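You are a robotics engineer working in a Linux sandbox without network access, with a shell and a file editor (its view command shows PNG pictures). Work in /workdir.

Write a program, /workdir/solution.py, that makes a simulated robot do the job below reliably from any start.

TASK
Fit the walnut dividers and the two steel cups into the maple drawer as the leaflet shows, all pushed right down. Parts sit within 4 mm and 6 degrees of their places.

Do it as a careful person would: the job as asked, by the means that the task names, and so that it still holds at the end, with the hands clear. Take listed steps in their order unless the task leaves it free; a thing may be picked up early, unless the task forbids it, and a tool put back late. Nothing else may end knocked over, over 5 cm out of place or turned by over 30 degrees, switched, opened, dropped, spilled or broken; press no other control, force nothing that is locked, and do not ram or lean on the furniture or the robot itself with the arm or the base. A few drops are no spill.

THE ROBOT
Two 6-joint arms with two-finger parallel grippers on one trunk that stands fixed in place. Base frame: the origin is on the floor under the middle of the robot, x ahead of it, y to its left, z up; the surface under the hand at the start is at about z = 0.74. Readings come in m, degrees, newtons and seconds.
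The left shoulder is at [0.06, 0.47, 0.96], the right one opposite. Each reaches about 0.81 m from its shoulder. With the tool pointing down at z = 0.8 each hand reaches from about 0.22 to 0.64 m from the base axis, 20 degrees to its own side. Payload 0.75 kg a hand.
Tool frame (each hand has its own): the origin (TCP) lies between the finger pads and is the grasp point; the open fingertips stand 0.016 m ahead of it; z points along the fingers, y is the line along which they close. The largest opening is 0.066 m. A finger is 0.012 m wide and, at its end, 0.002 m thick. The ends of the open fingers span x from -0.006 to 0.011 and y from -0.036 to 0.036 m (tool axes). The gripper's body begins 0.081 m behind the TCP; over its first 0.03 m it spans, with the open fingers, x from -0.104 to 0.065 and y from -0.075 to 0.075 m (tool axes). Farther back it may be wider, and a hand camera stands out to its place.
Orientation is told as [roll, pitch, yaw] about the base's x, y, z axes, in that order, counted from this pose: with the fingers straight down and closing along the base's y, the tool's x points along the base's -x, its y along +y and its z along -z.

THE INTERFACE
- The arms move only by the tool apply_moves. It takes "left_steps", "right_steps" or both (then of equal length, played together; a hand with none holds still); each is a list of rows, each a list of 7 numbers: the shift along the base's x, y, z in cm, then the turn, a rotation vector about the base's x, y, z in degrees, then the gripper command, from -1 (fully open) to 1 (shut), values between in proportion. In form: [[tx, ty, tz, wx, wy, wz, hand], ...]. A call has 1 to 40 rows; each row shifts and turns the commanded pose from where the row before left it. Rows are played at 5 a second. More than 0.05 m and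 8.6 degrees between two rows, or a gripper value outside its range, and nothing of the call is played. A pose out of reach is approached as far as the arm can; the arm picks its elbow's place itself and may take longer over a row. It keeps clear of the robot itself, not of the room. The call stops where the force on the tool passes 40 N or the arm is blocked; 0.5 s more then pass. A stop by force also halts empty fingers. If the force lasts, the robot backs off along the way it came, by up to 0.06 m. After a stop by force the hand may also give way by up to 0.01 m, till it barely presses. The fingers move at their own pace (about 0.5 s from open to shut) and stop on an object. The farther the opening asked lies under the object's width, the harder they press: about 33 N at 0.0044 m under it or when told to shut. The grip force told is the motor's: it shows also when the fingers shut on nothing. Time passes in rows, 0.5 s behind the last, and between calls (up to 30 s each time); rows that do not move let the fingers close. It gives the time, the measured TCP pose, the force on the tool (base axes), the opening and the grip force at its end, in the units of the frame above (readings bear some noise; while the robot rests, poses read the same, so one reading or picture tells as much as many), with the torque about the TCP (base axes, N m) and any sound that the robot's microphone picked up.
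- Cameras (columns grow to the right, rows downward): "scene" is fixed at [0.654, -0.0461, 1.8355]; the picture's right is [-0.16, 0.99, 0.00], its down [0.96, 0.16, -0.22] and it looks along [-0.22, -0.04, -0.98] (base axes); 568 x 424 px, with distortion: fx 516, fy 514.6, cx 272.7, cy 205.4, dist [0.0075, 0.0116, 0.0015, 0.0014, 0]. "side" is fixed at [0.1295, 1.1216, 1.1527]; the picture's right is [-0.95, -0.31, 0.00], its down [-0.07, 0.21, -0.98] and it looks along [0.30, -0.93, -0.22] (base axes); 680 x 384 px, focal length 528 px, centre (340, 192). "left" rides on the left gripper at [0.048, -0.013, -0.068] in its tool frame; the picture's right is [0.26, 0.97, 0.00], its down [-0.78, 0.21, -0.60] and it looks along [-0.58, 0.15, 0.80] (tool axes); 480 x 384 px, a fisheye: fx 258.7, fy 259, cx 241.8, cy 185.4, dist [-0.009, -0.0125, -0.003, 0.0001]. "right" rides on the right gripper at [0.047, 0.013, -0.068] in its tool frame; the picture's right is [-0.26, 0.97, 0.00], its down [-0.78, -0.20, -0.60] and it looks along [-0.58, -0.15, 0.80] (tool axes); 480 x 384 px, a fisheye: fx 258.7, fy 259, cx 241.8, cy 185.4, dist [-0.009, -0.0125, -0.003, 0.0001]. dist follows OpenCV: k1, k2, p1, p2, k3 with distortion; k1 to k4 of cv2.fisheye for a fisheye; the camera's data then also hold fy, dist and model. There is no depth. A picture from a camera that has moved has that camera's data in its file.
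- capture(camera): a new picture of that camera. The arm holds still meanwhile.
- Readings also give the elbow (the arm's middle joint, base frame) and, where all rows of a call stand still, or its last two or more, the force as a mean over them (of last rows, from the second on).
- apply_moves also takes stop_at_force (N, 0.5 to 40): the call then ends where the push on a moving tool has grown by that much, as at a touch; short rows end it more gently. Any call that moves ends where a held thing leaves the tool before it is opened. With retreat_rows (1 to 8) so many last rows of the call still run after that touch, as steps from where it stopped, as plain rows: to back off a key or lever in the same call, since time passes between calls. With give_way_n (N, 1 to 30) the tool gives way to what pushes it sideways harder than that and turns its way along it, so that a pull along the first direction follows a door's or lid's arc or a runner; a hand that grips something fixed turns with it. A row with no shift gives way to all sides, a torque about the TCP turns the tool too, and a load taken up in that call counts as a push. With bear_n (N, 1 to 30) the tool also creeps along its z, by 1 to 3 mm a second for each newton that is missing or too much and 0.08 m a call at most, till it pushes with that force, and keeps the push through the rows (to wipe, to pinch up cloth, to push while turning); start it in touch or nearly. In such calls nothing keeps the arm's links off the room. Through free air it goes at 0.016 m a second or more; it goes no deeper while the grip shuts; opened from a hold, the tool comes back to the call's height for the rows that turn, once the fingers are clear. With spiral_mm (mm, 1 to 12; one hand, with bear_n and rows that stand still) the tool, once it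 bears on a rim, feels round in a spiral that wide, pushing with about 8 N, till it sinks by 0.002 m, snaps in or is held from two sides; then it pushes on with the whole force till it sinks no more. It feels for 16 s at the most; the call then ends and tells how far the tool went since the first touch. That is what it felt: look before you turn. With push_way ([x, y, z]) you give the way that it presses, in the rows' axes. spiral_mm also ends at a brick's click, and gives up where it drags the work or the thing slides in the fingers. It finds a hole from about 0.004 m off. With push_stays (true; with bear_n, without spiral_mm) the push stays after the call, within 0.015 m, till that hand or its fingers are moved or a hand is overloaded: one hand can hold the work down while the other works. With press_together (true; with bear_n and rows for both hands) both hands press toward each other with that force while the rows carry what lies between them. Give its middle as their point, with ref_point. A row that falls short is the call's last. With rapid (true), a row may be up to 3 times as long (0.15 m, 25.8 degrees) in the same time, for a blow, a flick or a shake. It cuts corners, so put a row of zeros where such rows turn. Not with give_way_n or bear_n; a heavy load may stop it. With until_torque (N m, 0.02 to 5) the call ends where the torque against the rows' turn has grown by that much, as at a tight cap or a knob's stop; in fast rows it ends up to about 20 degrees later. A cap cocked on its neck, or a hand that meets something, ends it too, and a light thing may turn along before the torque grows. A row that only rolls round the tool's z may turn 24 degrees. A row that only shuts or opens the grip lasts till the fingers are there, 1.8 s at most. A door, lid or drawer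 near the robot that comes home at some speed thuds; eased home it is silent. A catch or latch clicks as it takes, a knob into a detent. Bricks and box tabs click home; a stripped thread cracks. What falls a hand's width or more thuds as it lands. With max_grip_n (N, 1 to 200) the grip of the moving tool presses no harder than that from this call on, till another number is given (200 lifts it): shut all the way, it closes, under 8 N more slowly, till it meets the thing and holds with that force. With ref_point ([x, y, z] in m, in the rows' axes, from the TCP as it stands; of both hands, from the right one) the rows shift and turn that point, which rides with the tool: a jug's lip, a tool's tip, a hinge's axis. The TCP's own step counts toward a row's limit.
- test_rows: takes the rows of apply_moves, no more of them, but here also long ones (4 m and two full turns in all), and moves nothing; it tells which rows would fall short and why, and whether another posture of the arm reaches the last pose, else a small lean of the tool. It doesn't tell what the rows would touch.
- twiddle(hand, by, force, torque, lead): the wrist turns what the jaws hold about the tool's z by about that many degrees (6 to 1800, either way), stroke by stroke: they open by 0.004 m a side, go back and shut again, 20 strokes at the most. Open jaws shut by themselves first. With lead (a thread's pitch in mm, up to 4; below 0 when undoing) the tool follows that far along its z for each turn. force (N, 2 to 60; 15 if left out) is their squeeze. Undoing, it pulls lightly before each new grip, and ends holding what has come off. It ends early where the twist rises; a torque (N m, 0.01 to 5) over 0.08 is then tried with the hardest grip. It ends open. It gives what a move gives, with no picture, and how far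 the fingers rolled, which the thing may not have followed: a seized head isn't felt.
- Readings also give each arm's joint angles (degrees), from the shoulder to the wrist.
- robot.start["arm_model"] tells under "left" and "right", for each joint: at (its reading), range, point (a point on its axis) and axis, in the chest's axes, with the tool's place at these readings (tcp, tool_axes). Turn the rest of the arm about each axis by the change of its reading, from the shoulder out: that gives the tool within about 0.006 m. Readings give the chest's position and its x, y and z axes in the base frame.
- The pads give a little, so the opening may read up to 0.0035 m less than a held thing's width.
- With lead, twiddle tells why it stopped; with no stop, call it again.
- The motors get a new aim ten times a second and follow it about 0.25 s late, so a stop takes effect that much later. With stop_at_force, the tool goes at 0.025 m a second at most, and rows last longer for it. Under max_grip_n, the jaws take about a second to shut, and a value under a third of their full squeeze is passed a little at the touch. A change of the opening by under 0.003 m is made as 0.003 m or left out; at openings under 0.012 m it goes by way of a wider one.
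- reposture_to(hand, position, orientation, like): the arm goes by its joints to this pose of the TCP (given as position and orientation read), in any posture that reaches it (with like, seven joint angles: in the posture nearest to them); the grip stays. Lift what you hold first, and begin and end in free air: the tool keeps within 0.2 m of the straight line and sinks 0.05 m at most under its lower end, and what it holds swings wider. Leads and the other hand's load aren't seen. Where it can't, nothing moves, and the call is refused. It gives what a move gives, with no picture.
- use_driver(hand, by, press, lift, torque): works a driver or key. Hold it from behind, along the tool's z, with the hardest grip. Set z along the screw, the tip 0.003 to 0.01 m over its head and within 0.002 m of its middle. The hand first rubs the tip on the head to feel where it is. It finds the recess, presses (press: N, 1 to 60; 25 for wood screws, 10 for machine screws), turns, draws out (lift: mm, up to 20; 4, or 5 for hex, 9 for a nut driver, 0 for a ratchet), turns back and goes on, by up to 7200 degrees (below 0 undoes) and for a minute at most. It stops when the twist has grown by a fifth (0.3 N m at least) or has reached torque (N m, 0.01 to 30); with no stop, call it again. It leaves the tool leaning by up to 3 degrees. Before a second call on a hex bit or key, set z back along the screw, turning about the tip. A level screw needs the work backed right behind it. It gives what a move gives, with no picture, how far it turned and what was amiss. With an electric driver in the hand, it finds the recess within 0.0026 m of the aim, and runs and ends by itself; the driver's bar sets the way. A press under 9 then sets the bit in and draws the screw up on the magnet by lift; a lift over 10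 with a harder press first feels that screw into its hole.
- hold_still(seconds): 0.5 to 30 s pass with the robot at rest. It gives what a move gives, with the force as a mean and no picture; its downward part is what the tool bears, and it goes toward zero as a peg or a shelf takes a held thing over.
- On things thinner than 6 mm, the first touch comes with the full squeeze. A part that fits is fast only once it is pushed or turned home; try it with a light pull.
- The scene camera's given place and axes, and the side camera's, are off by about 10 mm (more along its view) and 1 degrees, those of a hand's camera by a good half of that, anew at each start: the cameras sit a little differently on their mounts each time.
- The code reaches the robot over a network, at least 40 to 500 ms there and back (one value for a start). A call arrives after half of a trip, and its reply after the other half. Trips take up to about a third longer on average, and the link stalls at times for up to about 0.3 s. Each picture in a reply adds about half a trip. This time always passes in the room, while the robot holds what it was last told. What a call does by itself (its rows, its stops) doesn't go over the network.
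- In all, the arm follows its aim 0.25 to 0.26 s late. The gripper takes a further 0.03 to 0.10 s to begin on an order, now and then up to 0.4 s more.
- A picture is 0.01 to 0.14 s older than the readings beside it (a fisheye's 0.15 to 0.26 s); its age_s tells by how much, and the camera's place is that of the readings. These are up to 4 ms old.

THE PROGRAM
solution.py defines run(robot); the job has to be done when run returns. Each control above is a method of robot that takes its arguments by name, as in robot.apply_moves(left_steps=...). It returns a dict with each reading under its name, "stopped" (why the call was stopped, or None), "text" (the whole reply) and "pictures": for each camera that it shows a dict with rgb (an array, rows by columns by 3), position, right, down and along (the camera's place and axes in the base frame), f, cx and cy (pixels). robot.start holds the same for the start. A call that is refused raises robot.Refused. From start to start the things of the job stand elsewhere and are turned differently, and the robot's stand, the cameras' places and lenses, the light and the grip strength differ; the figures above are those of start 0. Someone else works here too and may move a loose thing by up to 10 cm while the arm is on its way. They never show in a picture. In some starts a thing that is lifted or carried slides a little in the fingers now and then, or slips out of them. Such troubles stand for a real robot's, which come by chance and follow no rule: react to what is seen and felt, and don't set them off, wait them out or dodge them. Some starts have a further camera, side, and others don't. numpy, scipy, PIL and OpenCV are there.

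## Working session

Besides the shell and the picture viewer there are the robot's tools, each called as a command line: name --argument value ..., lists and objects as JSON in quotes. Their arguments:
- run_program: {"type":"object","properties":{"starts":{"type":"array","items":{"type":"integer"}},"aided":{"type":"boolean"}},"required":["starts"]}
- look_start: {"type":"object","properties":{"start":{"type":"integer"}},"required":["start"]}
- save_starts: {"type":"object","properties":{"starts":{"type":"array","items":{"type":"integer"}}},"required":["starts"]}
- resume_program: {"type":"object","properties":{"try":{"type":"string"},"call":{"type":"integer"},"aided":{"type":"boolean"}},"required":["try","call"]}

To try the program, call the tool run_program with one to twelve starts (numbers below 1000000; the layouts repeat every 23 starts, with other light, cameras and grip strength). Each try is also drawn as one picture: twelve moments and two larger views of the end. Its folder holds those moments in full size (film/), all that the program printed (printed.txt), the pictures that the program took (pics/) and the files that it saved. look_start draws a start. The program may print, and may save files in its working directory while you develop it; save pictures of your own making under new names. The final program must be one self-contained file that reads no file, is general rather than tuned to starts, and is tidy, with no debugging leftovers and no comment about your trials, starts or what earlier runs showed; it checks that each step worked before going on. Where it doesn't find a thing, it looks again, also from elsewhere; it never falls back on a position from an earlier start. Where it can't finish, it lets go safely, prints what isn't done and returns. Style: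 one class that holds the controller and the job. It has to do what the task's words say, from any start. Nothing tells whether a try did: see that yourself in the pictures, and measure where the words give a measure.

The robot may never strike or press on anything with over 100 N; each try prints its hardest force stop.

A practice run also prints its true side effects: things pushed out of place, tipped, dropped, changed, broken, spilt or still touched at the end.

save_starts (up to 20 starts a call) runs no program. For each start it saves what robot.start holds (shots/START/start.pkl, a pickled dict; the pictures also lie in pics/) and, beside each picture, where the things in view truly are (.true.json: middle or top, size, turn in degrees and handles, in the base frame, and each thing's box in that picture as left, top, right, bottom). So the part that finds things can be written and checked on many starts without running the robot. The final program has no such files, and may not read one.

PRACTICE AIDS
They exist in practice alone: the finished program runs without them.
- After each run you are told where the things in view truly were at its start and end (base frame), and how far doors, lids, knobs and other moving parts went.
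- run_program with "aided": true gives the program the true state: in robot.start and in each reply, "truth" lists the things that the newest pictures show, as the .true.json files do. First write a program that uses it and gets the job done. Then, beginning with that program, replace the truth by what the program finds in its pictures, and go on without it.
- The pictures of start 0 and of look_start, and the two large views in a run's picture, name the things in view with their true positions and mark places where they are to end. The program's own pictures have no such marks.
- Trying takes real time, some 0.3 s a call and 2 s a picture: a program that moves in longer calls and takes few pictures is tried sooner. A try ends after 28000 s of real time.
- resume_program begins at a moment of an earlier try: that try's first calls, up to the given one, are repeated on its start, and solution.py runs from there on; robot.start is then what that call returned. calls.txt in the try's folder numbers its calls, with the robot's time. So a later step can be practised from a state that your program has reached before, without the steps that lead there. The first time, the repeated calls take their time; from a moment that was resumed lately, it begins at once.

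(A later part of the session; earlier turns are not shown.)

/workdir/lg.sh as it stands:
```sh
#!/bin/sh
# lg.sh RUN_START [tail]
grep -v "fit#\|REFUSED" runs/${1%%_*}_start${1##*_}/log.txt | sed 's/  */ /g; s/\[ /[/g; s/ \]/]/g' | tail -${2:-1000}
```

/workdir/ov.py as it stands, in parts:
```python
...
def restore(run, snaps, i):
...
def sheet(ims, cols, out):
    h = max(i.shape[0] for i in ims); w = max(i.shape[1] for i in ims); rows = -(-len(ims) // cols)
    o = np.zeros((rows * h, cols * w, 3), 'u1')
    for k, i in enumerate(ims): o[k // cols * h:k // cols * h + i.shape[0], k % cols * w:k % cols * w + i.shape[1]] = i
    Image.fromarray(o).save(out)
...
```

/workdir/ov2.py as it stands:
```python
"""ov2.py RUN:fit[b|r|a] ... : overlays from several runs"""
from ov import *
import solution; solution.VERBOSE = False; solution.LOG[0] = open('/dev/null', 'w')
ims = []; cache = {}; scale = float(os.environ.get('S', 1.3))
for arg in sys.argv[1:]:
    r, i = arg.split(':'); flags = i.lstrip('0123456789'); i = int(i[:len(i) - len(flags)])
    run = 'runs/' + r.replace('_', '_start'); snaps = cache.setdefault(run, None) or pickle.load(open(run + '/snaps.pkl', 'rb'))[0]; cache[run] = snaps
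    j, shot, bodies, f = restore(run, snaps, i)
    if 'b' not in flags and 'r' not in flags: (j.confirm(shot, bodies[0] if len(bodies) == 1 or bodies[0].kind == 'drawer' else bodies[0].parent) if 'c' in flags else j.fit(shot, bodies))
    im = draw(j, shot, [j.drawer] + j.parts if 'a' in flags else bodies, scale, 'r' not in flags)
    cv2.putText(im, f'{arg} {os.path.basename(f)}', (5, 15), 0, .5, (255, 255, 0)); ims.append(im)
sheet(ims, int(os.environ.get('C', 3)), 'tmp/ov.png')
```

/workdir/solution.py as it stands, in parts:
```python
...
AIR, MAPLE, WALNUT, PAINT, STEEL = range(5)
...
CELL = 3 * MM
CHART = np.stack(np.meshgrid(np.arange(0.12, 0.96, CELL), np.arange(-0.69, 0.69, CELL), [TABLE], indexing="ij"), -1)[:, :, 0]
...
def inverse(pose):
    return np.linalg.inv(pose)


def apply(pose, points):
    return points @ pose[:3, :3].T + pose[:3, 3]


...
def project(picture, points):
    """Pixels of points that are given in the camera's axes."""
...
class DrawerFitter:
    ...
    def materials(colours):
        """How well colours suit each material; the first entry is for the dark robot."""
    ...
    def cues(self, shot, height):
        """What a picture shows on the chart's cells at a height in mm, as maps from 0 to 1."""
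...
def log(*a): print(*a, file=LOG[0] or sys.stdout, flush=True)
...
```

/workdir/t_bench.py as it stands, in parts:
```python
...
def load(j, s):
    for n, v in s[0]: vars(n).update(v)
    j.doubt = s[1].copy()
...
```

```bash
cd /workdir && ./lg.sh 023_261 2000 | cut -c1-175 | sed -n 1,130p
```

```text
locate drawer scene True [0.23, 0.17, 0.16, 0.15] [426.1 -26.8 740.] -89
locate long rest scene True [0.66, 0.56, 0.4, 0.38] [411. -330.4 740.] -7
locate short rest scene True [0.55, 0.4] [381.6 258.5 740.] 7
locate cup scene True [0.11, 0.08] [473.8 377.7 776.] 65
locate cup scene True [0.09] [565. 309.1 776.] 43
[20 68s] PLAN long pick cost 0.4 right at=0,0 w=12 lean=-7 cam=-1 lift 0 [0. -49.4]
[30 84s] PLAN long held cost 0.2 right at=1,0 w=12 lean=-7 cam=-1 lift 0 [0. -49.4]
[38 107s] hover long [0.5 -0.4 83.3] [0.4 -2.1 73.] F [3.7 4.4 -1.9] inhand [24.4 0.3 1.2 -1. 0.9 -0.3]
[41 109s] hover long [0.2 -0.5 68.1] [0.2 0.6 70.5] F [-2.3 -3.4 -1.2] inhand [24.2 0.3 1.4 -1.1 0.9 -0.2]
[44 118s] wiggle0 long [-0.8 -0.2 57.5] [-0.8 0.6 57.] F [-1.9 -4.3 -0.3] inhand [24.4 0.3 1.3 -1.1 0.7 -0.4]
[47 120s] down long [-0.9 0. 38.2] [-0.9 0.4 37.] F [1.6 -0.9 1.4] inhand [24.3 0.3 1.3 -1.2 0.7 -0.5]
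[50 123s] down long [0.9 -0.2 14.6] [0.9 0.2 15.] F [-0.7 -1.3 -0.2] inhand [24.3 0.3 1.3 -1.2 0.9 -0.5]
[53 125s] down long [0. -0. 0.2] [0. 0.7 -0.4] F [-1.2 -2.7 8.8] inhand [24.4 0.3 1.2 -1.1 0.9 -0.5]
[58 131s] seated long [-0.1 0.2 -0.4] [-0.1 -0.3 -0.1] F [1.7 3.5 -1.3] inhand 
[58 131s] PLAN long pick cost 0.9 right at=10,0 w=12 lean=-22 cam=-1 lift 0 [0. 18.8]
[68 147s] PLAN long held cost 0.4 right at=11,0 w=12 lean=-21 cam=-1 lift 0 [0. 18.8]
[74 156s] hover long [-9. -3.8 87.5] [-9.4 -9.3 72.4] F [3.8 3.6 -1.9] inhand [25.3 -0.4 5.5 0.8 2.4 -1.7]
[77 158s] hover long [-0.9 1.2 71.2] [-0.9 -2. 70.3] F [-3.2 -1.9 -0.4] inhand [25.6 -0.4 5.4 0.5 2.7 -1.6]
[80 167s] wiggle0 long [-1.4 0.2 60.2] [-1.5 1.4 57.1] F [-6.9 -5.9 1.8] inhand [25.7 -0.4 5.1 0.4 3. -1.5]
[83 176s] wiggle0 long [-1.5 0.2 60.4] [-1.7 0.5 49.5] F [-3. -2.9 -0.6] inhand [26.1 -0.3 4.2 0.2 5.1 -1.4]
[86 185s] wiggle1 long [-0.9 -0.2 54.9] [-1. 1. 50.] F [-0.9 -2.8 1.1] inhand [26.2 -0.3 3.8 0.2 6.2 -1.3]
[89 188s] down long [0.2 -1.1 29.9] [0.2 0.1 29.1] F [-2.2 -1.9 0.3] inhand [26.3 -0.2 3.7 0.1 6.5 -1.2]
[92 190s] down long [-1. -0.6 6.4] [-1. 1.3 6.7] F [-0.3 -0.6 0.] inhand [26.2 -0.2 3.8 0.1 6.6 -1.2]
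[95 193s] down long [-1.3 -0.7 0.4] [-1.4 1.3 -0.8] F [-3.4 -3.5 7.] inhand [26.3 -0.2 3.7 0.1 6.8 -1.1]
[100 199s] seated long [-1.2 0.4 -0.1] [-1.2 0.5 -0.2] F [2.5 2.1 -0.8] inhand 
[100 199s] PLAN cross pick cost 0.1 right at=-10,0 w=7 lean=7 cam=+1 lift 0 [91.6 0.]
[111 220s] PLAN cross held cost 0.0 right at=-9,0 w=7 lean=7 cam=+1 lift 0 [91.6 0.]
[119 241s] hover cross [-27.3 -1.8 77.9] [-27.3 -0.9 78.4] F [1.2 0.1 0.6] inhand [-28.8 0.8 -3.2 -0.5 0.2 -0.4]
[122 243s] hover cross [-1.1 -1.2 67.3] [-1.1 -0.9 67.] F [-3.8 -2.8 -0.6] inhand [-29.2 0.9 -2.5 -1. 0.4 -0.5]
[125 252s] wiggle0 cross [-0.8 -2.1 52.9] [-0.8 -1.7 51.4] F [-2.5 -2.2 0.3] inhand [-28.6 1. -2.6 -1. 0.4 -0.5]
[128 261s] wiggle0 cross [-0.7 -1.6 36.4] [-0.7 -1.4 35.1] F [1. 1.7 -0.2] inhand [-29.2 1. -2.7 -1.1 0.3 -0.6]
[131 263s] down cross [-0.4 -0.9 27.2] [-0.4 -0.8 26.9] F [0.6 -0.2 0.6] inhand [-29.2 1.1 -2.9 -1.2 0.4 -0.6]
[134 272s] wiggle0 cross [0.4 -0.6 26.1] [0.4 -0.3 24.1] F [-9.5 -7.9 18.1] inhand [-29.3 1.1 -3.2 -1.3 -0.5 -0.7]
[137 281s] wiggle1 cross [0.4 -0.6 26.7] [0.4 -0.4 23.7] F [-14.3 -12.7 19.7] inhand [-29.3 1.1 -3.5 -1.4 -1.5 -0.7]
[140 290s] wiggle2 cross [0.5 -0.6 26.7] [0.5 -0.4 23.8] F [-15.4 -13.1 21.1] inhand [-29.4 1.1 -4. -1.5 -2.4 -0.8]
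[143 298s] wiggle3 cross [0.6 -0.3 27.] [0.6 -0.5 23.8] F [-15. -12.8 21.] inhand [-29.6 1.1 -4.4 -1.6 -3.4 -0.8]
[146 301s] hover cross [1.1 -1. 77.5] [1. -0.9 77.] F [1.6 -0.1 -2.2] inhand [-29.7 1.1 -4.1 -1.7 -3.2 -0.8]
[149 303s] hover cross [0.4 -0.6 68.8] [0.4 -0.2 69.4] F [-0.3 0.6 0.6] inhand [-29.8 1.1 -4.2 -1.7 -3.1 -0.8]
[152 312s] wiggle0 cross [1.1 -1.3 55.6] [1.1 -0.9 53.8] F [-0.8 -1.2 1.3] inhand [-29.6 1.1 -4.2 -1.7 -3.6 -0.8]
[155 321s] wiggle0 cross [0.2 -1.7 39.2] [0.2 -1.4 38.6] F [-0.3 0. 0.2] inhand [-29.7 1.2 -4.2 -1.7 -3.5 -0.8]
[158 323s] down cross [-0.3 -1.3 26.3] [-0.3 -1.1 25.5] F [-0.3 -0.8 0.9] inhand [-29.8 1.2 -4.2 -1.7 -3.6 -0.8]
[161 332s] wiggle0 cross [0.7 -0.5 26.7] [0.7 -0.7 24.2] F [-8.5 -7. 17.7] inhand [-29.7 1.1 -4.9 -1.8 -4.7 -0.8]
[164 340s] wiggle1 cross [0.5 -0.5 27.] [0.5 -0.6 24.1] F [-11. -8.6 20.6] inhand [-29.9 1.1 -5.5 -1.9 -5.8 -0.9]
[167 349s] wiggle2 cross [0.7 -0.6 27.1] [0.7 -0.5 24.3] F [-12.2 -11.2 19.7] inhand [-29.9 1.1 -5.9 -2. -6.7 -0.9]
[170 358s] wiggle3 cross [0.8 -0.4 27.3] [0.8 -0.6 24.3] F [-13.9 -12.4 21.4] inhand [-30.1 1.1 -6.5 -2.1 -7.8 -0.9]
[170 358s] SETBACK the notched cross divider did not go in gaps [66.0, 6.3]
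locate drawer scene True [0.22, 0.19, 0.14, 0.11] [497.2 -16.4 740.1] -89
[174 369s] PLAN cross held cost 8.7 right at=19,0 w=7 lean=17 cam=+1 left at=70,-0 w=7 lean=-45 cam=+1
[188 409s] PLAN cross held cost 2.6 left at=68,0 w=7 lean=-45 cam=+1 right at=-10,0 w=7 lean=7 cam=+1
[203 449s] PLAN cross held cost 0.1 right at=-9,0 w=7 lean=7 cam=+1 lift 0 [91.6 0.]
[209 472s] SETBACK the drawer is not where it was gaps [65.8, 5.8]
[213 483s] PLAN cross held cost 0.1 right at=-9,0 w=7 lean=7 cam=+1 lift 0 [91.6 0.]
[221 500s] hover cross [0.5 0.5 79.5] [0.5 0.9 78.4] F [3.4 4. -1.4] inhand [-0.6 0.3 0.3 -0.1 0.2 -0.3]
[224 502s] hover cross [1.8 0.8 70.3] [1.8 1.1 70.9] F [-0.6 -1.1 0.6] inhand [-0.6 0.4 -0.1 -0.3 0.1 -0.4]
[227 511s] wiggle0 cross [-1.3 -1.5 52.4] [-1.3 -1.2 50.6] F [0.3 1.9 0.4] inhand [-0.5 0.4 0.5 -0.5 0.2 -0.4]
[230 520s] wiggle0 cross [-0.7 -1.6 38.2] [-0.7 -1.2 36.6] F [3.7 4.4 -1.5] inhand [-0.7 0.5 0.5 -0.7 0.1 -0.4]
[233 522s] down cross [-0.2 -1. 26.6] [-0.2 -0.4 25.8] F [0.7 0.2 0.8] inhand [-0.6 0.5 0.4 -0.8 0.2 -0.4]
[236 531s] wiggle0 cross [0.7 -0.6 12.3] [0.7 0.3 11.6] F [-1.6 -0.3 0.9] inhand [-0.7 0.5 0.6 -0.9 0.1 -0.4]
[239 534s] down cross [1. -0.4 -0.2] [1. 0.4 0.3] F [-3.3 -3. 12.8] inhand [-0.6 0.6 0.6 -1. 0.3 -0.5]
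[244 539s] seated cross [-0. -0.5 0.1] [-0. -0.5 -0.2] F [1.7 3.2 -0.7] inhand 
[244 539s] PLAN cross pick cost 3.9 right at=70,0 w=7 lean=-30 cam=-1 left at=-10,0 w=7 lean=15 cam=+1
[254 557s] PLAN cross held cost 2.7 right at=70,0 w=7 lean=-30 cam=-1 left at=-10,0 w=7 lean=15 cam=+1
[272 606s] PLAN cross held cost 0.3 left at=-12,0 w=7 lean=16 cam=+1 lift 0 [-91.6 0.]
[281 628s] hover cross [-27.2 -1. 77.3] [-27.2 0. 81.1] F [0.9 -1.2 0.7] inhand [-24.9 0.4 -8.7 0.2 0.5 -0.2]
[284 631s] hover cross [-1.4 0.4 68.1] [-1.4 0.6 68.2] F [-3.9 4.5 -1.4] inhand [-24.6 0.2 -8.8 0.4 0.6 -0.1]
[287 640s] wiggle0 cross [-0.9 -0.2 54.5] [-0.9 0.3 54.] F [-0.4 0.1 0.2] inhand [-24.6 0.2 -8.6 0.4 0.4 -0.1]
[290 650s] wiggle0 cross [-0.7 0.3 38.2] [-0.7 0.1 37.9] F [1.2 -1.3 0.7] inhand [-24.5 0.2 -8.5 0.5 0.5 -0.1]
[293 652s] down cross [-0.6 0.7 27.7] [-0.6 0.1 28.1] F [0.1 -0.2 3.3] inhand [-24.5 0.1 -8.5 0.5 0.6 0.]
[296 661s] wiggle0 cross [1.3 -0.6 27.3] [1.3 0.1 28.1] F [-10.6 10.1 23.3] inhand [-24.3 0.1 -8.8 0.6 0.3 0.1]
[299 670s] wiggle1 cross [1.2 -0.3 26.9] [1.2 -0.2 28.4] F [-10.7 10.7 22.6] inhand [-24.5 0.1 -8.8 0.8 0.2 0.2]
[302 679s] wiggle2 cross [1.3 -0.3 26.5] [1.3 -0.2 28.6] F [-9.8 8.2 21.5] inhand [-24.5 0.1 -8.9 0.9 0.1 0.3]
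[305 688s] wiggle3 cross [1.3 -0.4 26.6] [1.3 0.1 28.7] F [-11.8 11.9 21.] inhand [-24.6 0. -8.8 1. 0.3 0.4]
[308 691s] hover cross [0.6 -1.1 77.2] [0.6 -0.4 77.6] F [0.1 -0.3 -2.3] inhand [-24.6 0. -8.8 1. 0.4 0.3]
[311 693s] hover cross [-0.4 -0.9 70.6] [-0.4 -2. 69.6] F [-1.3 1. 0.5] inhand [-24.4 0. -9.1 1. 0.4 0.3]
[314 702s] wiggle0 cross [1. 0.7 54.2] [1. 1.3 53.3] F [-2.8 3.1 0.3] inhand [-23.7 0. -9.4 0.9 0.4 0.1]
[317 712s] wiggle0 cross [0.2 1.1 36.4] [0.2 1. 36.3] F [-0.8 0.6 0.] inhand [-24.6 0. -8.6 0.9 0.3 0.1]
[320 714s] down cross [0.4 0.5 27.5] [0.4 0.3 28.1] F [-0.2 0.4 4.2] inhand [-24.8 -0. -8.7 0.9 0.4 0.2]
[323 723s] wiggle0 cross [1.1 -0.1 27.4] [1.1 -0.2 28.1] F [-12.6 11.8 22.7] inhand [-24.8 -0. -9. 0.9 0.2 0.2]
[326 732s] wiggle1 cross [1.2 -0.1 27.6] [1.2 -0.2 28.] F [-13. 9.8 23.7] inhand [-24.8 -0. -9.1 1. -0.2 0.3]
[329 741s] wiggle2 cross [1.2 -0.2 27.2] [1.2 -0.2 28.4] F [-12.1 10.2 23.6] inhand [-24.9 -0. -9.3 1.1 -0.4 0.4]
[332 750s] wiggle3 cross [1.2 -0.3 26.9] [1.2 -0.2 28.7] F [-12.2 10.5 23.] inhand [-25. -0.1 -9.4 1.2 -0.5 0.5]
[332 750s] SETBACK the notched cross divider did not go in gaps [6.1, 66.0]
locate drawer scene True [0.14, 0.09, 0.09] [427.5 -19.2 740.] -88
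[336 761s] PLAN cross held cost 8.4 left at=17,0 w=7 lean=14 cam=+1 right at=60,0 w=7 lean=-52 cam=-1
[351 805s] PLAN cross held cost 2.5 right at=60,-0 w=7 lean=-52 cam=-1 left at=-10,0 w=7 lean=-0 cam=+1
[366 837s] PLAN cross held cost 0.0 left at=-10,0 w=7 lean=-0 cam=+1 lift 0 [-91.6 0.]
[371 856s] SETBACK the drawer is not where it was gaps [5.8, 65.8]
locate short rest scene True [0.15, 0.15, 0.13, 0.09] [418.1 260.5 740.] 7
[374 866s] PLAN cross held cost 0.0 left at=-11,0 w=7 lean=-0 cam=+1 lift 0 [-91.6 0.]
[378 879s] SETBACK the drawer is not where it was gaps [5.8, 65.8]
locate short rest scene True [0.16, 0.16, 0.13, 0.09] [279.3 243.4 740.] -173
[381 889s] PLAN cross held cost 0.0 left at=-12,0 w=7 lean=-0 cam=+1 lift 0 [-91.6 0.]
[385 903s] SETBACK the drawer is not where it was gaps [5.8, 65.8]
locate short rest scene True [0.19, 0.18, 0.13] [418.2 259.1 740.] 6
[388 912s] PLAN cross held cost 0.0 left at=-13,0 w=7 lean=-0 cam=+1 lift 0 [-91.6 0.]
[395 929s] hover cross [-1.2 0. 79.1] [-1.2 1.2 77.2] F [-3.7 4.1 -0.5] inhand [-0.9 0. -0.4 0.2 0.2 -0.1]
[398 931s] hover cross [0.1 -0.3 69.7] [0.1 0.5 69.2] F [1.1 -1.5 1.2] inhand [-0.3 -0. -0.9 0.1 0.2 -0.1]
[401 940s] wiggle0 cross [-0.8 1.1 52.] [-0.8 0.9 51.7] F [-0.4 2. -2.] inhand [-0.3 -0. -0.9 0.1 0.2 -0.1]
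[404 949s] wiggle0 cross [-1.1 0. 35.6] [-1.1 0.2 34.2] F [2. -1.8 0.3] inhand [-0.8 -0. -0.6 0.2 0.1 -0.]
[407 951s] down cross [0.2 -0.1 27.3] [0.2 0.1 26.8] F [1. -0.2 1.2] inhand [-0.4 0. -0.3 0.3 0.1 -0.]
[410 960s] wiggle0 cross [-0.3 0.1 13.2] [-0.3 -0. 13.2] F [0.1 0.3 0.3] inhand [-1. 0. -0.3 0.3 0.2 -0.]
[413 963s] down cross [0.8 -0.2 -0.3] [0.8 -0.2 -0.3] F [-2.3 2.2 9.4] inhand [-0.6 0.1 -0.1 0.3 0.3 -0.]
[418 968s] seated cross [0.3 -0.3 -0.2] [0.3 -0.3 -0.2] F [1.5 -1.6 -1.5] inhand 
[418 968s] PLAN medium pick cost 3.7 left at=-10,0 w=7 lean=30 cam=-1 lift 0 [-30. 68.6]
[422 984s] SETBACK the medium divider is not where it should be gaps [34.9, 65.8]
locate drawer scene True [0.26, 0.17, 0.14, 0.14] [498.3 -17.7 740.] -89
[425 1000s] PLAN medium pick cost 5.9 left at=-25,0 w=7 lean=37 cam=+1 lift 18 [-30. 68.6]
[434 1021s] PLAN medium held cost 4.2 left at=-25,0 w=7 lean=38 cam=+1 lift 18 [-30. 68.6]
[438 1040s] SETBACK the drawer is not where it was gaps [5.8, 65.8]
[441 1050s] PLAN medium held cost 4.2 left at=-25,0 w=7 lean=38 cam=+1 lift 18 [-30. 68.6]
[445 1063s] SETBACK the drawer is not where it was gaps [5.8, 65.8]
[448 1073s] PLAN medium held cost 4.2 left at=-25,0 w=7 lean=38 cam=+1 lift 18 [-30. 68.6]
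[452 1086s] SETBACK the drawer is not where it was gaps [5.8, 65.8]
[455 1096s] PLAN medium held cost 4.2 left at=-25,0 w=7 lean=38 cam=+1 lift 18 [-30. 68.6]
[459 1109s] SETBACK the drawer is not where it was gaps [5.8, 65.8]
[462 1119s] PLAN medium held cost 4.2 left at=-25,0 w=7 lean=38 cam=+1 lift 18 [-30. 68.6]
[466 1132s] SETBACK the drawer is not where it was gaps [5.8, 65.8]
[469 1142s] PLAN medium held cost 4.2 left at=-25,0 w=7 lean=38 cam=+1 lift 18 [-30. 68.6]
[476 1158s] hover medium [-1. 0.4 80.2] [-1. 0.1 80.2] F [4. -6.1 -0.3] inhand [-7.4 0.1 -4.5 -0. -0.5 0.1]
[479 1161s] hover medium [-1. 0.4 69.7] [-1. 0.1 69.8] F [0.4 -1.9 1.3] inhand [-7.5 0.1 -4.5 -0. -0.5 0.1]
[482 1170s] wiggle0 medium [1.5 0.4 60.3] [1.5 1.3 60.7] F [-9.6 9.9 7.1] inhand [-7.5 0.1 -4.5 -0. -0.5 0.1]
[485 1180s] wiggle1 medium [0.3 2.5 51.2] [0.3 2.6 51.5] F [-3.9 3.9 0.] inhand [-10.2 0.4 -5.8 0.1 -0.4 0.3]
[488 1189s] wiggle0 medium [0.3 2. 38.4] [0.3 2.6 37.8] F [-4.3 6.2 1.2] inhand [-10.4 0.4 -5.6 -0. -0.5 0.3]
[491 1192s] down medium [-1.3 2. 14.5] [-1.4 2.7 12.5] F [-2. 2.9 1.2] inhand [-10.2 0.4 -6. -0.1 -1.3 0.4]
[496 1198s] seated medium [-0.2 0. 0.5] [-0.2 -0. -0.2] F [3. -4.7 -0.4] inhand 
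[496 1198s] PLAN medium pick cost 6.0 left at=-35,0 w=7 lean=22 cam=+1 right at=15,-0 w=7 lean=-38 cam=+1
[499 1209s] SETBACK the medium divider is not where it should be gaps [34.8, 65.8]
[502 1226s] PLAN medium pick cost 6.2 left at=-35,0 w=7 lean=22 cam=+1 right at=15,-0 w=7 lean=-38 cam=+1
[504 1236s] SETBACK the medium divider is not where it should be gaps [34.8, 65.8]
[512] IDENTIFY#0 medium True short rest [476.7 239.7 771.] [0.0, -0.0, 1.0]
```

```bash
cd /workdir && ./lg.sh 023_270 2000 | grep "PLAN\|IDENT\|SETB\|seated\|STOPPED\|SOUND" | cut -c1-170 | sed -n 8,60p
```

```text
[105 193s] PLAN cross held cost 0.0 right at=-20,0 w=7 lean=-0 cam=-1 lift 0 [91.6 0.]
[135 248s] seated cross [0.1 -0.3 -0.1] [0.1 -0.1 0.2] F [-0.3 -0.7 -1.2] inhand 
[135 248s] PLAN cross pick cost 0.6 right at=-10,0 w=7 lean=7 cam=-1 lift 0 [-91.6 0.]
[145 261s] PLAN cross held cost 0.4 right at=-11,0 w=7 lean=7 cam=-1 lift 0 [-91.6 0.]
 STOPPED 148 stopped in row 15 (right hand): the held thing left the tool; the commanded pose is now the measured one
[148 275s] SETBACK the right arm was stopped: stopped in row 15 (right hand): the held thing left the tool; the commanded pose is now the measured one gaps [65.9, 0.0]
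[158] IDENTIFY#0 cross False None [0. 0. -1000.] [0.0, 0.0, 1.0]
[165] IDENTIFY#1 cross True None [488.1 -334.6 765.7] [-0.0, -0.0, 1.0]
[166 357s] PLAN cross pick cost 0.5 right at=-10,0 w=7 lean=15 cam=-1 lift 0 [-91.6 0.]
[176 371s] PLAN cross held cost 0.2 right at=-10,0 w=7 lean=14 cam=-1 lift 0 [-91.6 0.]
[206 426s] seated cross [-0.2 0.1 -0.3] [-0.2 0.3 -0.3] F [0.2 -0.3 -1.4] inhand 
[206 426s] PLAN medium pick cost 4.1 left at=-35,0 w=7 lean=45 cam=+1 right at=5,-0 w=7 lean=-23 cam=+1
[216 446s] PLAN medium held cost 2.9 left at=-34,0 w=7 lean=45 cam=+1 right at=5,-0 w=7 lean=-23 cam=+1
[233 495s] PLAN medium held cost 0.0 right at=5,0 w=7 lean=-23 cam=+1 lift 0 [30. 68.6]
[262 546s] seated medium [-0. 0.3 -0.1] [-0. 0.4 0.1] F [-0.1 1. -0.6] inhand 
[262 546s] PLAN medium pick cost 4.6 left at=-35,0 w=7 lean=37 cam=+1 right at=5,-0 w=7 lean=-30 cam=+1
[272 564s] PLAN medium held cost 3.6 left at=-34,0 w=7 lean=37 cam=+1 right at=5,-0 w=7 lean=-30 cam=+1
[288 616s] PLAN medium held cost 0.5 right at=6,0 w=7 lean=-30 cam=+1 lift 0 [-30. 68.6]
[316 667s] seated medium [-0.3 -0.1 -0.3] [-0.3 -0.1 -0.3] F [1.6 2.4 -1.4] inhand 
[316 667s] PLAN short pick cost 6.8 left at=22,0 w=7 lean=-45 cam=-1 right at=-10,0 w=7 lean=23 cam=-1
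[324 683s] SETBACK the left hand missed the short divider gaps [22.1, 65.9]
[330 704s] PLAN short pick cost 6.8 left at=22,0 w=7 lean=-45 cam=-1 right at=-10,0 w=7 lean=23 cam=-1
[338 722s] SETBACK the left hand missed the short divider gaps [22.1, 65.9]
[342 733s] PLAN short pick cost 6.8 left at=22,0 w=7 lean=-45 cam=-1 right at=-10,0 w=7 lean=23 cam=-1
[350 752s] SETBACK the left hand missed the short divider gaps [22.1, 65.9]
[354 763s] PLAN short pick cost 6.8 left at=22,0 w=7 lean=-45 cam=-1 right at=-10,0 w=7 lean=23 cam=-1
[362 782s] SETBACK the left hand missed the short divider gaps [22.1, 65.9]
[366 792s] PLAN short pick cost 6.8 left at=22,0 w=7 lean=-45 cam=-1 right at=-10,0 w=7 lean=23 cam=-1
[376 813s] PLAN short held cost 4.4 left at=24,-0 w=7 lean=-45 cam=-1 right at=-5,0 w=7 lean=23 cam=-1
[390 849s] PLAN short held cost 0.4 right at=-4,-0 w=7 lean=23 cam=-1 lift 0 [-30. -83.9]
[418 901s] seated short [0. -0. -0.5] [0. -0. -0.2] F [-0.1 0.4 -0.6] inhand 
[418 901s] PLAN short pick cost 6.8 left at=22,0 w=7 lean=-45 cam=-1 right at=-10,0 w=7 lean=23 cam=-1
[428 916s] PLAN short held cost 4.4 left at=24,-0 w=7 lean=-45 cam=-1 right at=-5,0 w=7 lean=23 cam=-1
[444 958s] PLAN short held cost 0.3 right at=-4,-0 w=7 lean=23 cam=-1 lift 0 [30. -15.3]
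[470 1001s] seated short [-0.2 -0.3 -0.1] [-0.2 -0.3 -0.5] F [-0.5 -0.3 -1.9] inhand 
[470 1001s] PLAN cup pick cost 2.5 left at=5,26 w=1 lean=30 cam=+1 lift 0 [-123.3 -83.4]
[480 1031s] PLAN cup held cost 1.5 left at=3,26 w=1 lean=31 cam=+1 lift 5 [-123.3 -83.4]
[508 1099s] seated cup [0.3 0. 1.] [0.3 0. 0.7] F [0.5 -0.4 -2.1] inhand 
[508 1099s] PLAN cup pick cost 5.6 left at=0,19 w=54 lean=-45 cam=-1 right at=-26,-5 w=1 lean=22 cam=+1
[517 1118s] PLAN cup held cost 4.0 left at=0,19 w=54 lean=-45 cam=-1 right at=-26,-5 w=1 lean=22 cam=+1
[534 1170s] PLAN cup held cost 0.7 right at=-26,-5 w=1 lean=22 cam=+1 lift 5 [123.3 -83.4]
[562 1227s] seated cup [0.2 -0.1 -1.5] [0.2 -0.1 -1.8] F [0.7 0. -0.9] inhand 
```

```bash
cd /workdir && export OMP_NUM_THREADS=1 OPENBLAS_NUM_THREADS=1 && head -40 runs/023_start261/log.txt | cut -c1-130; grep -n -A22 "^\[170 358s\] SETB" runs/023_start261/log.txt | cut -c1-130; S=1.5 C=2 python ov2.py 023_261:0r 023_261:0b 023_261:0 023_261:1
```

```text
    fit#0 scene drawer 0.72 [ 1.8 -5.8  8.   0.7 -0.3 -0.7]
    fit#1 scene drawer 0.38 [ 4.8 -2.3  3.9  0.2 -0.2 -2.8]
    fit#2 scene drawer 0.46 [ 1.2 -0.3  1.5  0.2 -0.1 -0.1]
    fit#3 scene drawer 0.67 [ 7.7 -3.8  8.3  0.5  0.1 -0.5]
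locate drawer scene True [0.23, 0.17, 0.16, 0.15] [426.1 -26.8 740. ] -89
    fit#4 scene long 0.96 [-1.7  2.7  2.2 -0.4 -0.2  1. ]
locate long rest scene True [0.66, 0.56, 0.4, 0.38] [ 411.  -330.4  740. ] -7
    fit#5 scene medium 0.88 [ 0.4  0.9  0.2  0.1 -0.1 -0.7]
locate short rest scene True [0.55, 0.4] [381.6 258.5 740. ] 7
    fit#6 scene cup 0.77 [-0.3 -1.1 -0.4 -0.   0.  -0.5]
    fit#7 scene cup 0.60 [-0.6 -1.2 -0.5 -0.   0.1  2.8]
locate cup scene True [0.11, 0.08] [473.8 377.7 776. ] 65
    fit#8 scene cup 0.61 [-0.4 -0.3 -0.3 -0.   0.1  2.9]
locate cup scene True [0.09] [565.  309.1 776. ] 43
    fit#9 left drawer 0.91 [38.5 21.8 -5.   0.7  1.3  3.7]
    fit#10 left drawer 0.87 [-1.6 -5.4  1.1 -0.1  0.1 -0.1]
    fit#11 right drawer 0.94 [ 8.  19.   0.2  0.1 -0.5  2.8]
    fit#12 right drawer 0.95 [ 0.2 -0.1  1.2 -0.3  0.   0. ]
[20 68s] PLAN long pick cost 0.4 right at=0,0 w=12 lean=-7 cam=-1 lift 0 [  0.  -49.4]
    fit#13 right long 0.74 [-5.3 -2.8  0.8 -0.3  0.2  0. ]
    fit#14 right long 0.75 [-9.4 -2.3  0.9 -0.2  0.2  0. ]
    fit#15 right long 0.78 [-0.5  0.1 -0.1 -0.   0.  -0. ]
    fit#16 right long 0.77 [-6.5  0.9 -0.1 -0.   0.  -0. ]
    fit#17 right long 0.82 [-17.    2.3  -0.1  -0.    0.1  -0. ]
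    fit#18 right long 0.74 [-0.1 -0.6 -0.1 -0.1  0.1 -0.1]
    fit#19 right long 0.74 [-4.6  0.  -0.2 -0.   0.1 -0.1]
    fit#20 right long 0.77 [-0. -0. -0.  0.  0.  0.]
    fit#21 right long 0.75 [-4.4  0.4 -0.1  0.3  0.   0.1]
    fit#22 right long 0.82 [-17.    2.1   0.1   0.2  -0.    0.1]
    fit#23 right long 0.73 [ 0.1 -0.5  0.3  0.   0.  -0.1]
    fit#24 right long 0.73 [-2.  -0.2  0.3  0.   0.  -0.1]
    fit#25 right long 0.80 [-0.1 -0.   0.   0.   0.   0. ]
    fit#26 right long 0.80 [-2.3 -0.3 -0.5  0.4  0.9 -0.4]
[30 84s] PLAN long held cost 0.2 right at=1,0 w=12 lean=-7 cam=-1 lift 0 [  0.  -49.4]
    fit#27 left drawer 0.90 [0.9 2.6 0.5 0.2 0.1 0.2]
    fit#28 right drawer 0.99 [ 0.2  3.4 -0.2  0.2 -0.4  0.2]
    fit#29 left long 0.57 [ 0.2 -2.1  1.3 -1.9 -0.1  0. ]
    fit#30 left long 0.58 [ 0.3 -2.5  1.3 -1.9 -0.1  0. ]
    fit#31 left long 0.86 [-0.4 23.4  0.4 -1.5 -1.   0.6]
    fit#32 right long 0.96 [ 0.4  0.2 -0.2 -0.1  0.4 -0.1]
254:[170 358s] SETBACK the notched cross divider did not go in gaps [66.0, 6.3]
255-    fit#208 right cross 0.71 [ 0.   0.   0.3 -0.  -0.1  0. ]
256-    fit#209 right cross 0.69 [ 0.1  0.   0.6 -0.   0.3  0. ]
257-    fit#210 right cross 0.82 [-0.1  0.5 -0.9 -0.4  4.3  1.1]
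258-    fit#211 scene drawer+long 0.32 [ 1.6  0.8  0.3  0.  -0.1  0.1]
259-    fit#212 scene drawer+long 0.32 [10.2  1.   0.2  0.  -0.   0.2]
260-    REFUSED scene drawer
261-    fit#213 scene drawer+long 0.50 [-15.   -3.3  -0.3   0.   -0.1  -0.4]
262-    fit#214 scene drawer+long 0.23 [ 4.1 -0.5 -0.   0.  -0.  -2.3]
263-    fit#215 scene drawer+long 0.21 [ 1.7 -1.   0.  -0.   0.  -0.2]
264-    fit#216 scene drawer+long 0.84 [14.9 -1.5  1.2  0.  -0.7 -0.6]
265-locate drawer scene True [0.22, 0.19, 0.14, 0.11] [497.2 -16.4 740.1] -89
266-    fit#217 scene cross 0.84 [ 4.1  2.4 -0.2  0.1 -0.   0.3]
267-    fit#218 scene medium 0.89 [ 0.1  0.  -0.   0.  -0.  -0. ]
268-    fit#219 scene cup 0.74 [ 0.3  0.  -0.1 -0.  -0.  -0.5]
269-    fit#220 scene cup 0.78 [ 0.   0.1 -0.1 -0.  -0.   0.2]
270-    fit#221 scene cup 0.64 [-0.2 -0.  -0.  -0.   0.   1.1]
271-    fit#222 scene cup 0.61 [-0.3 -0.3 -0.1 -0.   0.   1. ]
272-[174 369s] PLAN cross held cost 8.7 right at=19,0 w=7 lean=17 cam=+1 left at=70,-0 w=7 lean=-45 cam=+1
273-    fit#223 left drawer+long 0.30 [-2.   0.9  0.3  0.   0.2  0.1]
274-    REFUSED left drawer
275-    fit#224 left cross 0.69 [-0.9  1.1 -0.5  0.4  0.1  0. ]
276-    fit#225 left cross 0.77 [-1.7  2.5  1.1  0.5  0.6 -0.2]
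```

View /workdir/tmp/ov.png

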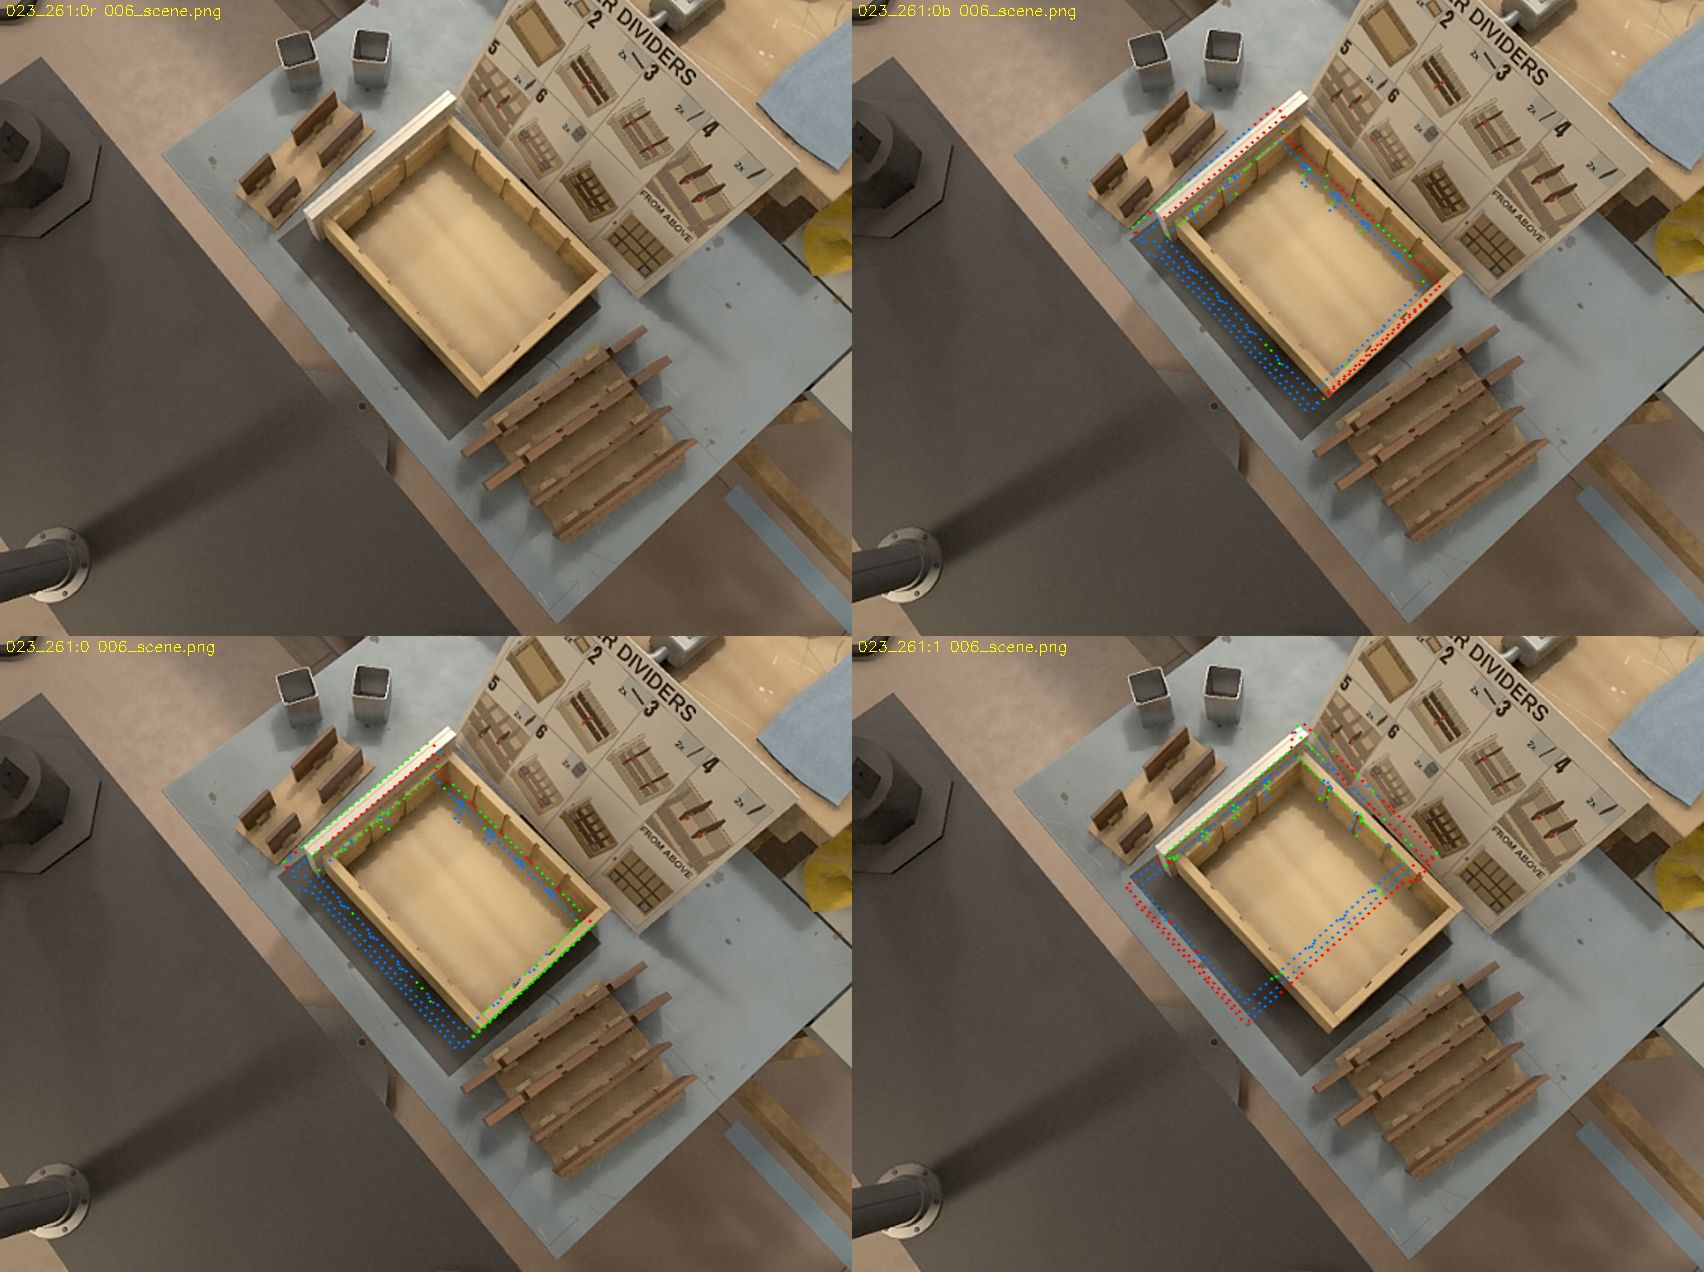

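```bash
cd /workdir && cat t_find.py ov.py
```

```text
from t_set import *
import sys, time
sel = sys.argv[1:]
for name, s, st in cases():
    if sel and not (name in sel or sel[0] == 'r' and '_' in name or sel[0] == 's' and '_' not in name): continue
    j = Dev(Record(start=st)); shot = j.shoot(j.scene, st['pictures']['scene']); j.outline_table(shot); P = truth(s)
    if '_' not in name:
        th = json.load(open(f'shots/{s}/pics/000_scene.true.json'))['things']
        if sum(t['name'] == 'square steel cup' for t in th) < 2: continue
    out = []; bad = False; fix = np.eye(4)
    def err(kind, p):
        T = [fix @ q @ (shift(.018) if kind == 'drawer' else np.eye(4) if kind == 'cup' else turn(z=np.pi / 2)) for q in P.get(kind, [])]
        if not T: return None
        t = min(T, key=lambda t: np.linalg.norm(t[:2, 3] - p[:2, 3])); tw = twist_between(t, p); yaw = tw[5] / DEG
        return np.r_[tw[:2] / MM, (yaw + 45) % 90 - 45 if kind == 'cup' else yaw]
    for kind in ('drawer', 'long rest', 'short rest', 'cup', 'cup'):
        thing = j.add(kind, None, shift(z=-1), 0, 0)
        if kind == 'drawer': j.drawer = thing
        if kind == 'cup': j.parts.append(thing)
        if kind in RESTS: j.parts += [j.add(k, thing, shift(x * MM, y * MM, 31 * MM), (1, .4, .2), (.5, .1, .2)) for k, x, y in RESTS[kind][1]]
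        j.last_scores = []; j.last_note = ''
        ok = j.locate(thing, shot); e = err(kind, thing.pose)
        wrong = ok and e is not None and (np.abs(e) > (45, 45, 12)).any()
        if kind == 'cup' or not ok or wrong: out.append(kind[:2] + ':' + ('%.2f' % j.last_scores[0] if j.last_scores else '') + ' ' + j.last_note + (' LOST' if not ok else ' WRONG(%.0f %.0f %.0f)' % tuple(e) if wrong else ''))
        bad |= wrong or not ok
        if kind == 'drawer' and bad: break
        if kind == 'drawer':
            fix = thing.pose @ inverse(P['drawer'][0] @ shift(.018))
            j.place_leaflet(shot); e = err('leaflet', j.things[-1].pose); out.append('lf %.2f' % j.last_scores[0] + ('(%.0f %.0f %.0f)' % tuple(e) if e is not None else ''))
            bad |= e is not None and (np.abs(e) > (20, 20, 5)).any()
    size = j.table_top[0] / MM
    if bad or os.environ.get('V'): print(name, 'T%.0fx%.0f' % tuple(size), ' '.join(out), flush=True)
"""ov.py RUN fit# fit# ... [-s scale] [-c cols] [-r] : overlays of the estimate after each fit (state before next fit if same picture, else refit)"""
import sys, pickle, json, glob, os, importlib.util
import numpy as np, cv2
from PIL import Image
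import solution as S
from solution import *
def load_pic(run, n):
    fs = sorted(f for f in glob.glob(f'{run}/pics/*.png') if not os.path.basename(f).startswith('000'))
    return fs[n - 1]
def pic(f):
    d = json.load(open(f[:-4] + '.json')); d['rgb'] = np.array(Image.open(f).convert('RGB')); return d
def restore(run, snaps, i):
    sn = pickle.loads(snaps[i])
    j = S.DrawerFitter.__new__(S.Dev); j.shapes = make_shapes(); j.snaps = []; j.moves = []
    j.nodes = [Record(**n) for n in sn['nodes']]; j.doubt = sn['doubt'].astype(float); j.doubt = (j.doubt + j.doubt.T) / 2
    w, V = np.linalg.eigh(j.doubt); j.doubt = (V * np.maximum(w, 1e-14)) @ V.T
    for n in j.nodes:
        n.parent = None if n.parent is None else j.nodes[n.parent]; n.shape = j.shapes.get(n.kind)
    j.arms = [n for n in j.nodes if n.kind == 'hand']
    for a in j.arms:
        a.camera = [n for n in j.nodes if n.parent is a and n.kind == 'camera'][0]
        a.held = ([n for n in j.nodes if n.parent is a and n.kind != 'camera'] + [None])[0]
    j.drawer = ([n for n in j.nodes if n.kind == 'drawer'] + [None])[0]; j.parts = [n for n in j.nodes if n.kind in PART_SIZES]
    j.robot = Record(pics=0, calls=0); j.strays = []; j.hunts = []; [vars(n).setdefault("clutter", {}) for n in j.nodes]; j.refresh()
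    cam = j.nodes[sn['cam']]
    f = load_pic(run, sn['pic']) if sn['pic'] else f'{run}/pics/000_{cam.name}.png'
    return j, j.shoot(cam, pic(f)), [j.nodes[b] for b in sn['bodies']], f
def draw(j, shot, bodies, scale=2, lines=True, gamma=0.7):
    im = cv2.resize((255 * (shot.picture['rgb'] / 255.) ** gamma).astype('u1'), None, fx=scale, fy=scale, interpolation=cv2.INTER_CUBIC)
    if lines:
        e = j.outline(shot, bodies, 5)
        if len(e.pixels):
            _, st, ex, hid = j.candidates(shot, e, 3); ok = ((st > .25) & (abs(ex) < 1)).any(1)
            for p, o, h in zip(e.pixels, ok, hid):
                cv2.circle(im, tuple(np.round(((p + .5) * scale - .5) * 16).astype(int)), 14, (0, 255, 0) if o else (0, 120, 255) if h < .5 else (255, 0, 0), -1, cv2.LINE_AA, 4)
    return im[::-1, ::-1].copy() if shot.camera.parent else im
def sheet(ims, cols, out):
    h = max(i.shape[0] for i in ims); w = max(i.shape[1] for i in ims); rows = -(-len(ims) // cols)
    o = np.zeros((rows * h, cols * w, 3), 'u1')
    for k, i in enumerate(ims): o[k // cols * h:k // cols * h + i.shape[0], k % cols * w:k % cols * w + i.shape[1]] = i
    Image.fromarray(o).save(out)
if __name__ == '__main__':
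    import argparse
    ap = argparse.ArgumentParser(); ap.add_argument('run'); ap.add_argument('fits', nargs='+', type=int); ap.add_argument('-s', type=float, default=2); ap.add_argument('-c', type=int, default=2)
    ap.add_argument('-r', action='store_true'); ap.add_argument('-b', action='store_true'); ap.add_argument('-a', action='store_true'); a = ap.parse_args()
    run = glob.glob(f'runs/{a.run}*')[0]; snaps = pickle.load(open(run + '/snaps.pkl', 'rb'))[0]; ims = []
    for i in a.fits:
        j, shot, bodies, f = restore(run, snaps, i)
        if not a.b and not a.r: j.fit(shot, bodies, 0.001)
        im = draw(j, shot, [j.drawer] + j.parts if a.a else bodies, a.s, not a.r)
        cv2.putText(im, f'#{i} {os.path.basename(f)}', (5, 15), 0, .5, (255, 255, 0)); ims.append(im)
    sheet(ims, a.c, 'tmp/ov.png')
```

```bash
cd /workdir && export OMP_NUM_THREADS=1 OPENBLAS_NUM_THREADS=1 && cat t_set.py && cat > t_cue.py <<'E'
"""t_cue.py RUN:fit ... : picture, wood/maple/walnut cue maps at the drawer's height"""
from ov import *
import solution; solution.VERBOSE = False
ims = []
for arg in sys.argv[1:]:
    r, i = arg.split(':'); run = 'runs/' + r.replace('_', '_start'); snaps = pickle.load(open(run + '/snaps.pkl', 'rb'))[0]
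    j, shot, bodies, f = restore(run, snaps, int(i)); c = j.cues(shot, 70); p = j.cues(shot, 95)
    px = project(shot.picture, apply(inverse(shot.camera.pose), CHART + [0, 0, .07])).astype('f4'); col = cv2.remap(shot.image, px, None, cv2.INTER_LINEAR); m = j.materials(col)
    ims += [(255 * np.clip(col / 1.4, 0, 1) ** .7).astype('u1')[::-1, ::-1], (255 * np.stack([m[WALNUT], m[MAPLE], p['paint']], -1)).astype('u1')[::-1, ::-1], (255 * np.stack([m[AIR]] * 3, -1)).astype('u1')[::-1, ::-1]]
    for name, (x, y) in dict(mat=(.30, -.03)).items(): q = col[int((x - .12) / CELL), int((y + .69) / CELL)]; l = np.log(q + .025); print(arg, name, np.round(q, 3).tolist(), np.round([l[1], l[0] - l[1], l[1] - l[2]], 2).tolist())
sheet(ims, 3, 'tmp/ov.png')
E
python t_cue.py 023_261:0 023_261:213 023_262:0
```

```text
"""scene pictures with the layout's truth"""
import json, glob, pickle, re, io, contextlib
from ov import *
import solution; solution.VERBOSE = False; solution.LOG[0] = open('/dev/null', 'w')
L = {}
for s in list(range(23)) + list(range(100, 140)):
    for f in glob.glob(f'shots/{s}/pics/*.true.json'):
        for t in json.load(open(f))['things']: L.setdefault(s, {}).setdefault(KIND.get(t['name']), {})[tuple(np.round(t['centre'], 2))] = t
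def truth(s):
    P = {}
    for k in sorted(L, key=lambda k: k != s):
        if k % 23 == s % 23:
            for kind, d in L[k].items():
                if len(d) > len(P.get(kind, [])): P[kind] = [shift(*t['centre'][:2], TABLE) @ turn(z=t['yaw'] * DEG) for t in d.values()]
    return P
def cases(runs=True, shots=True):
    st0 = pickle.load(open('shots/0/start.pkl', 'rb'))
    if runs:
        for r in sorted(glob.glob('runs/01[0-9]_start*') + glob.glob('runs/02[0-9]_start*')):
            fs = sorted(glob.glob(r + '/pics/*_scene.png'))
            if len(fs) > 1:
                p = pic(fs[1]); yield r[5:].replace('start', ''), int(r.split('start')[1]), {**st0, 'pictures': {**st0['pictures'], 'scene': p}, 'left_position': [.23, .57, 1.08], 'right_position': [.23, -.57, 1.08]}
    if shots:
        for s in sorted(L): yield str(s), s, pickle.load(open(f'shots/{s}/start.pkl', 'rb'))
023_261:0 mat [0.23899999260902405, 0.2240000069141388, 0.1899999976158142] [-1.3899999856948853, 0.05999999865889549, 0.14000000059604645]
023_261:213 mat [0.3930000066757202, 0.4020000100135803, 0.367000013589859] [-0.8500000238418579, -0.019999999552965164, 0.09000000357627869]
023_262:0 mat [0.37599998712539673, 0.39500001072883606, 0.3880000114440918] [-0.8700000047683716, -0.05000000074505806, 0.019999999552965164]
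```

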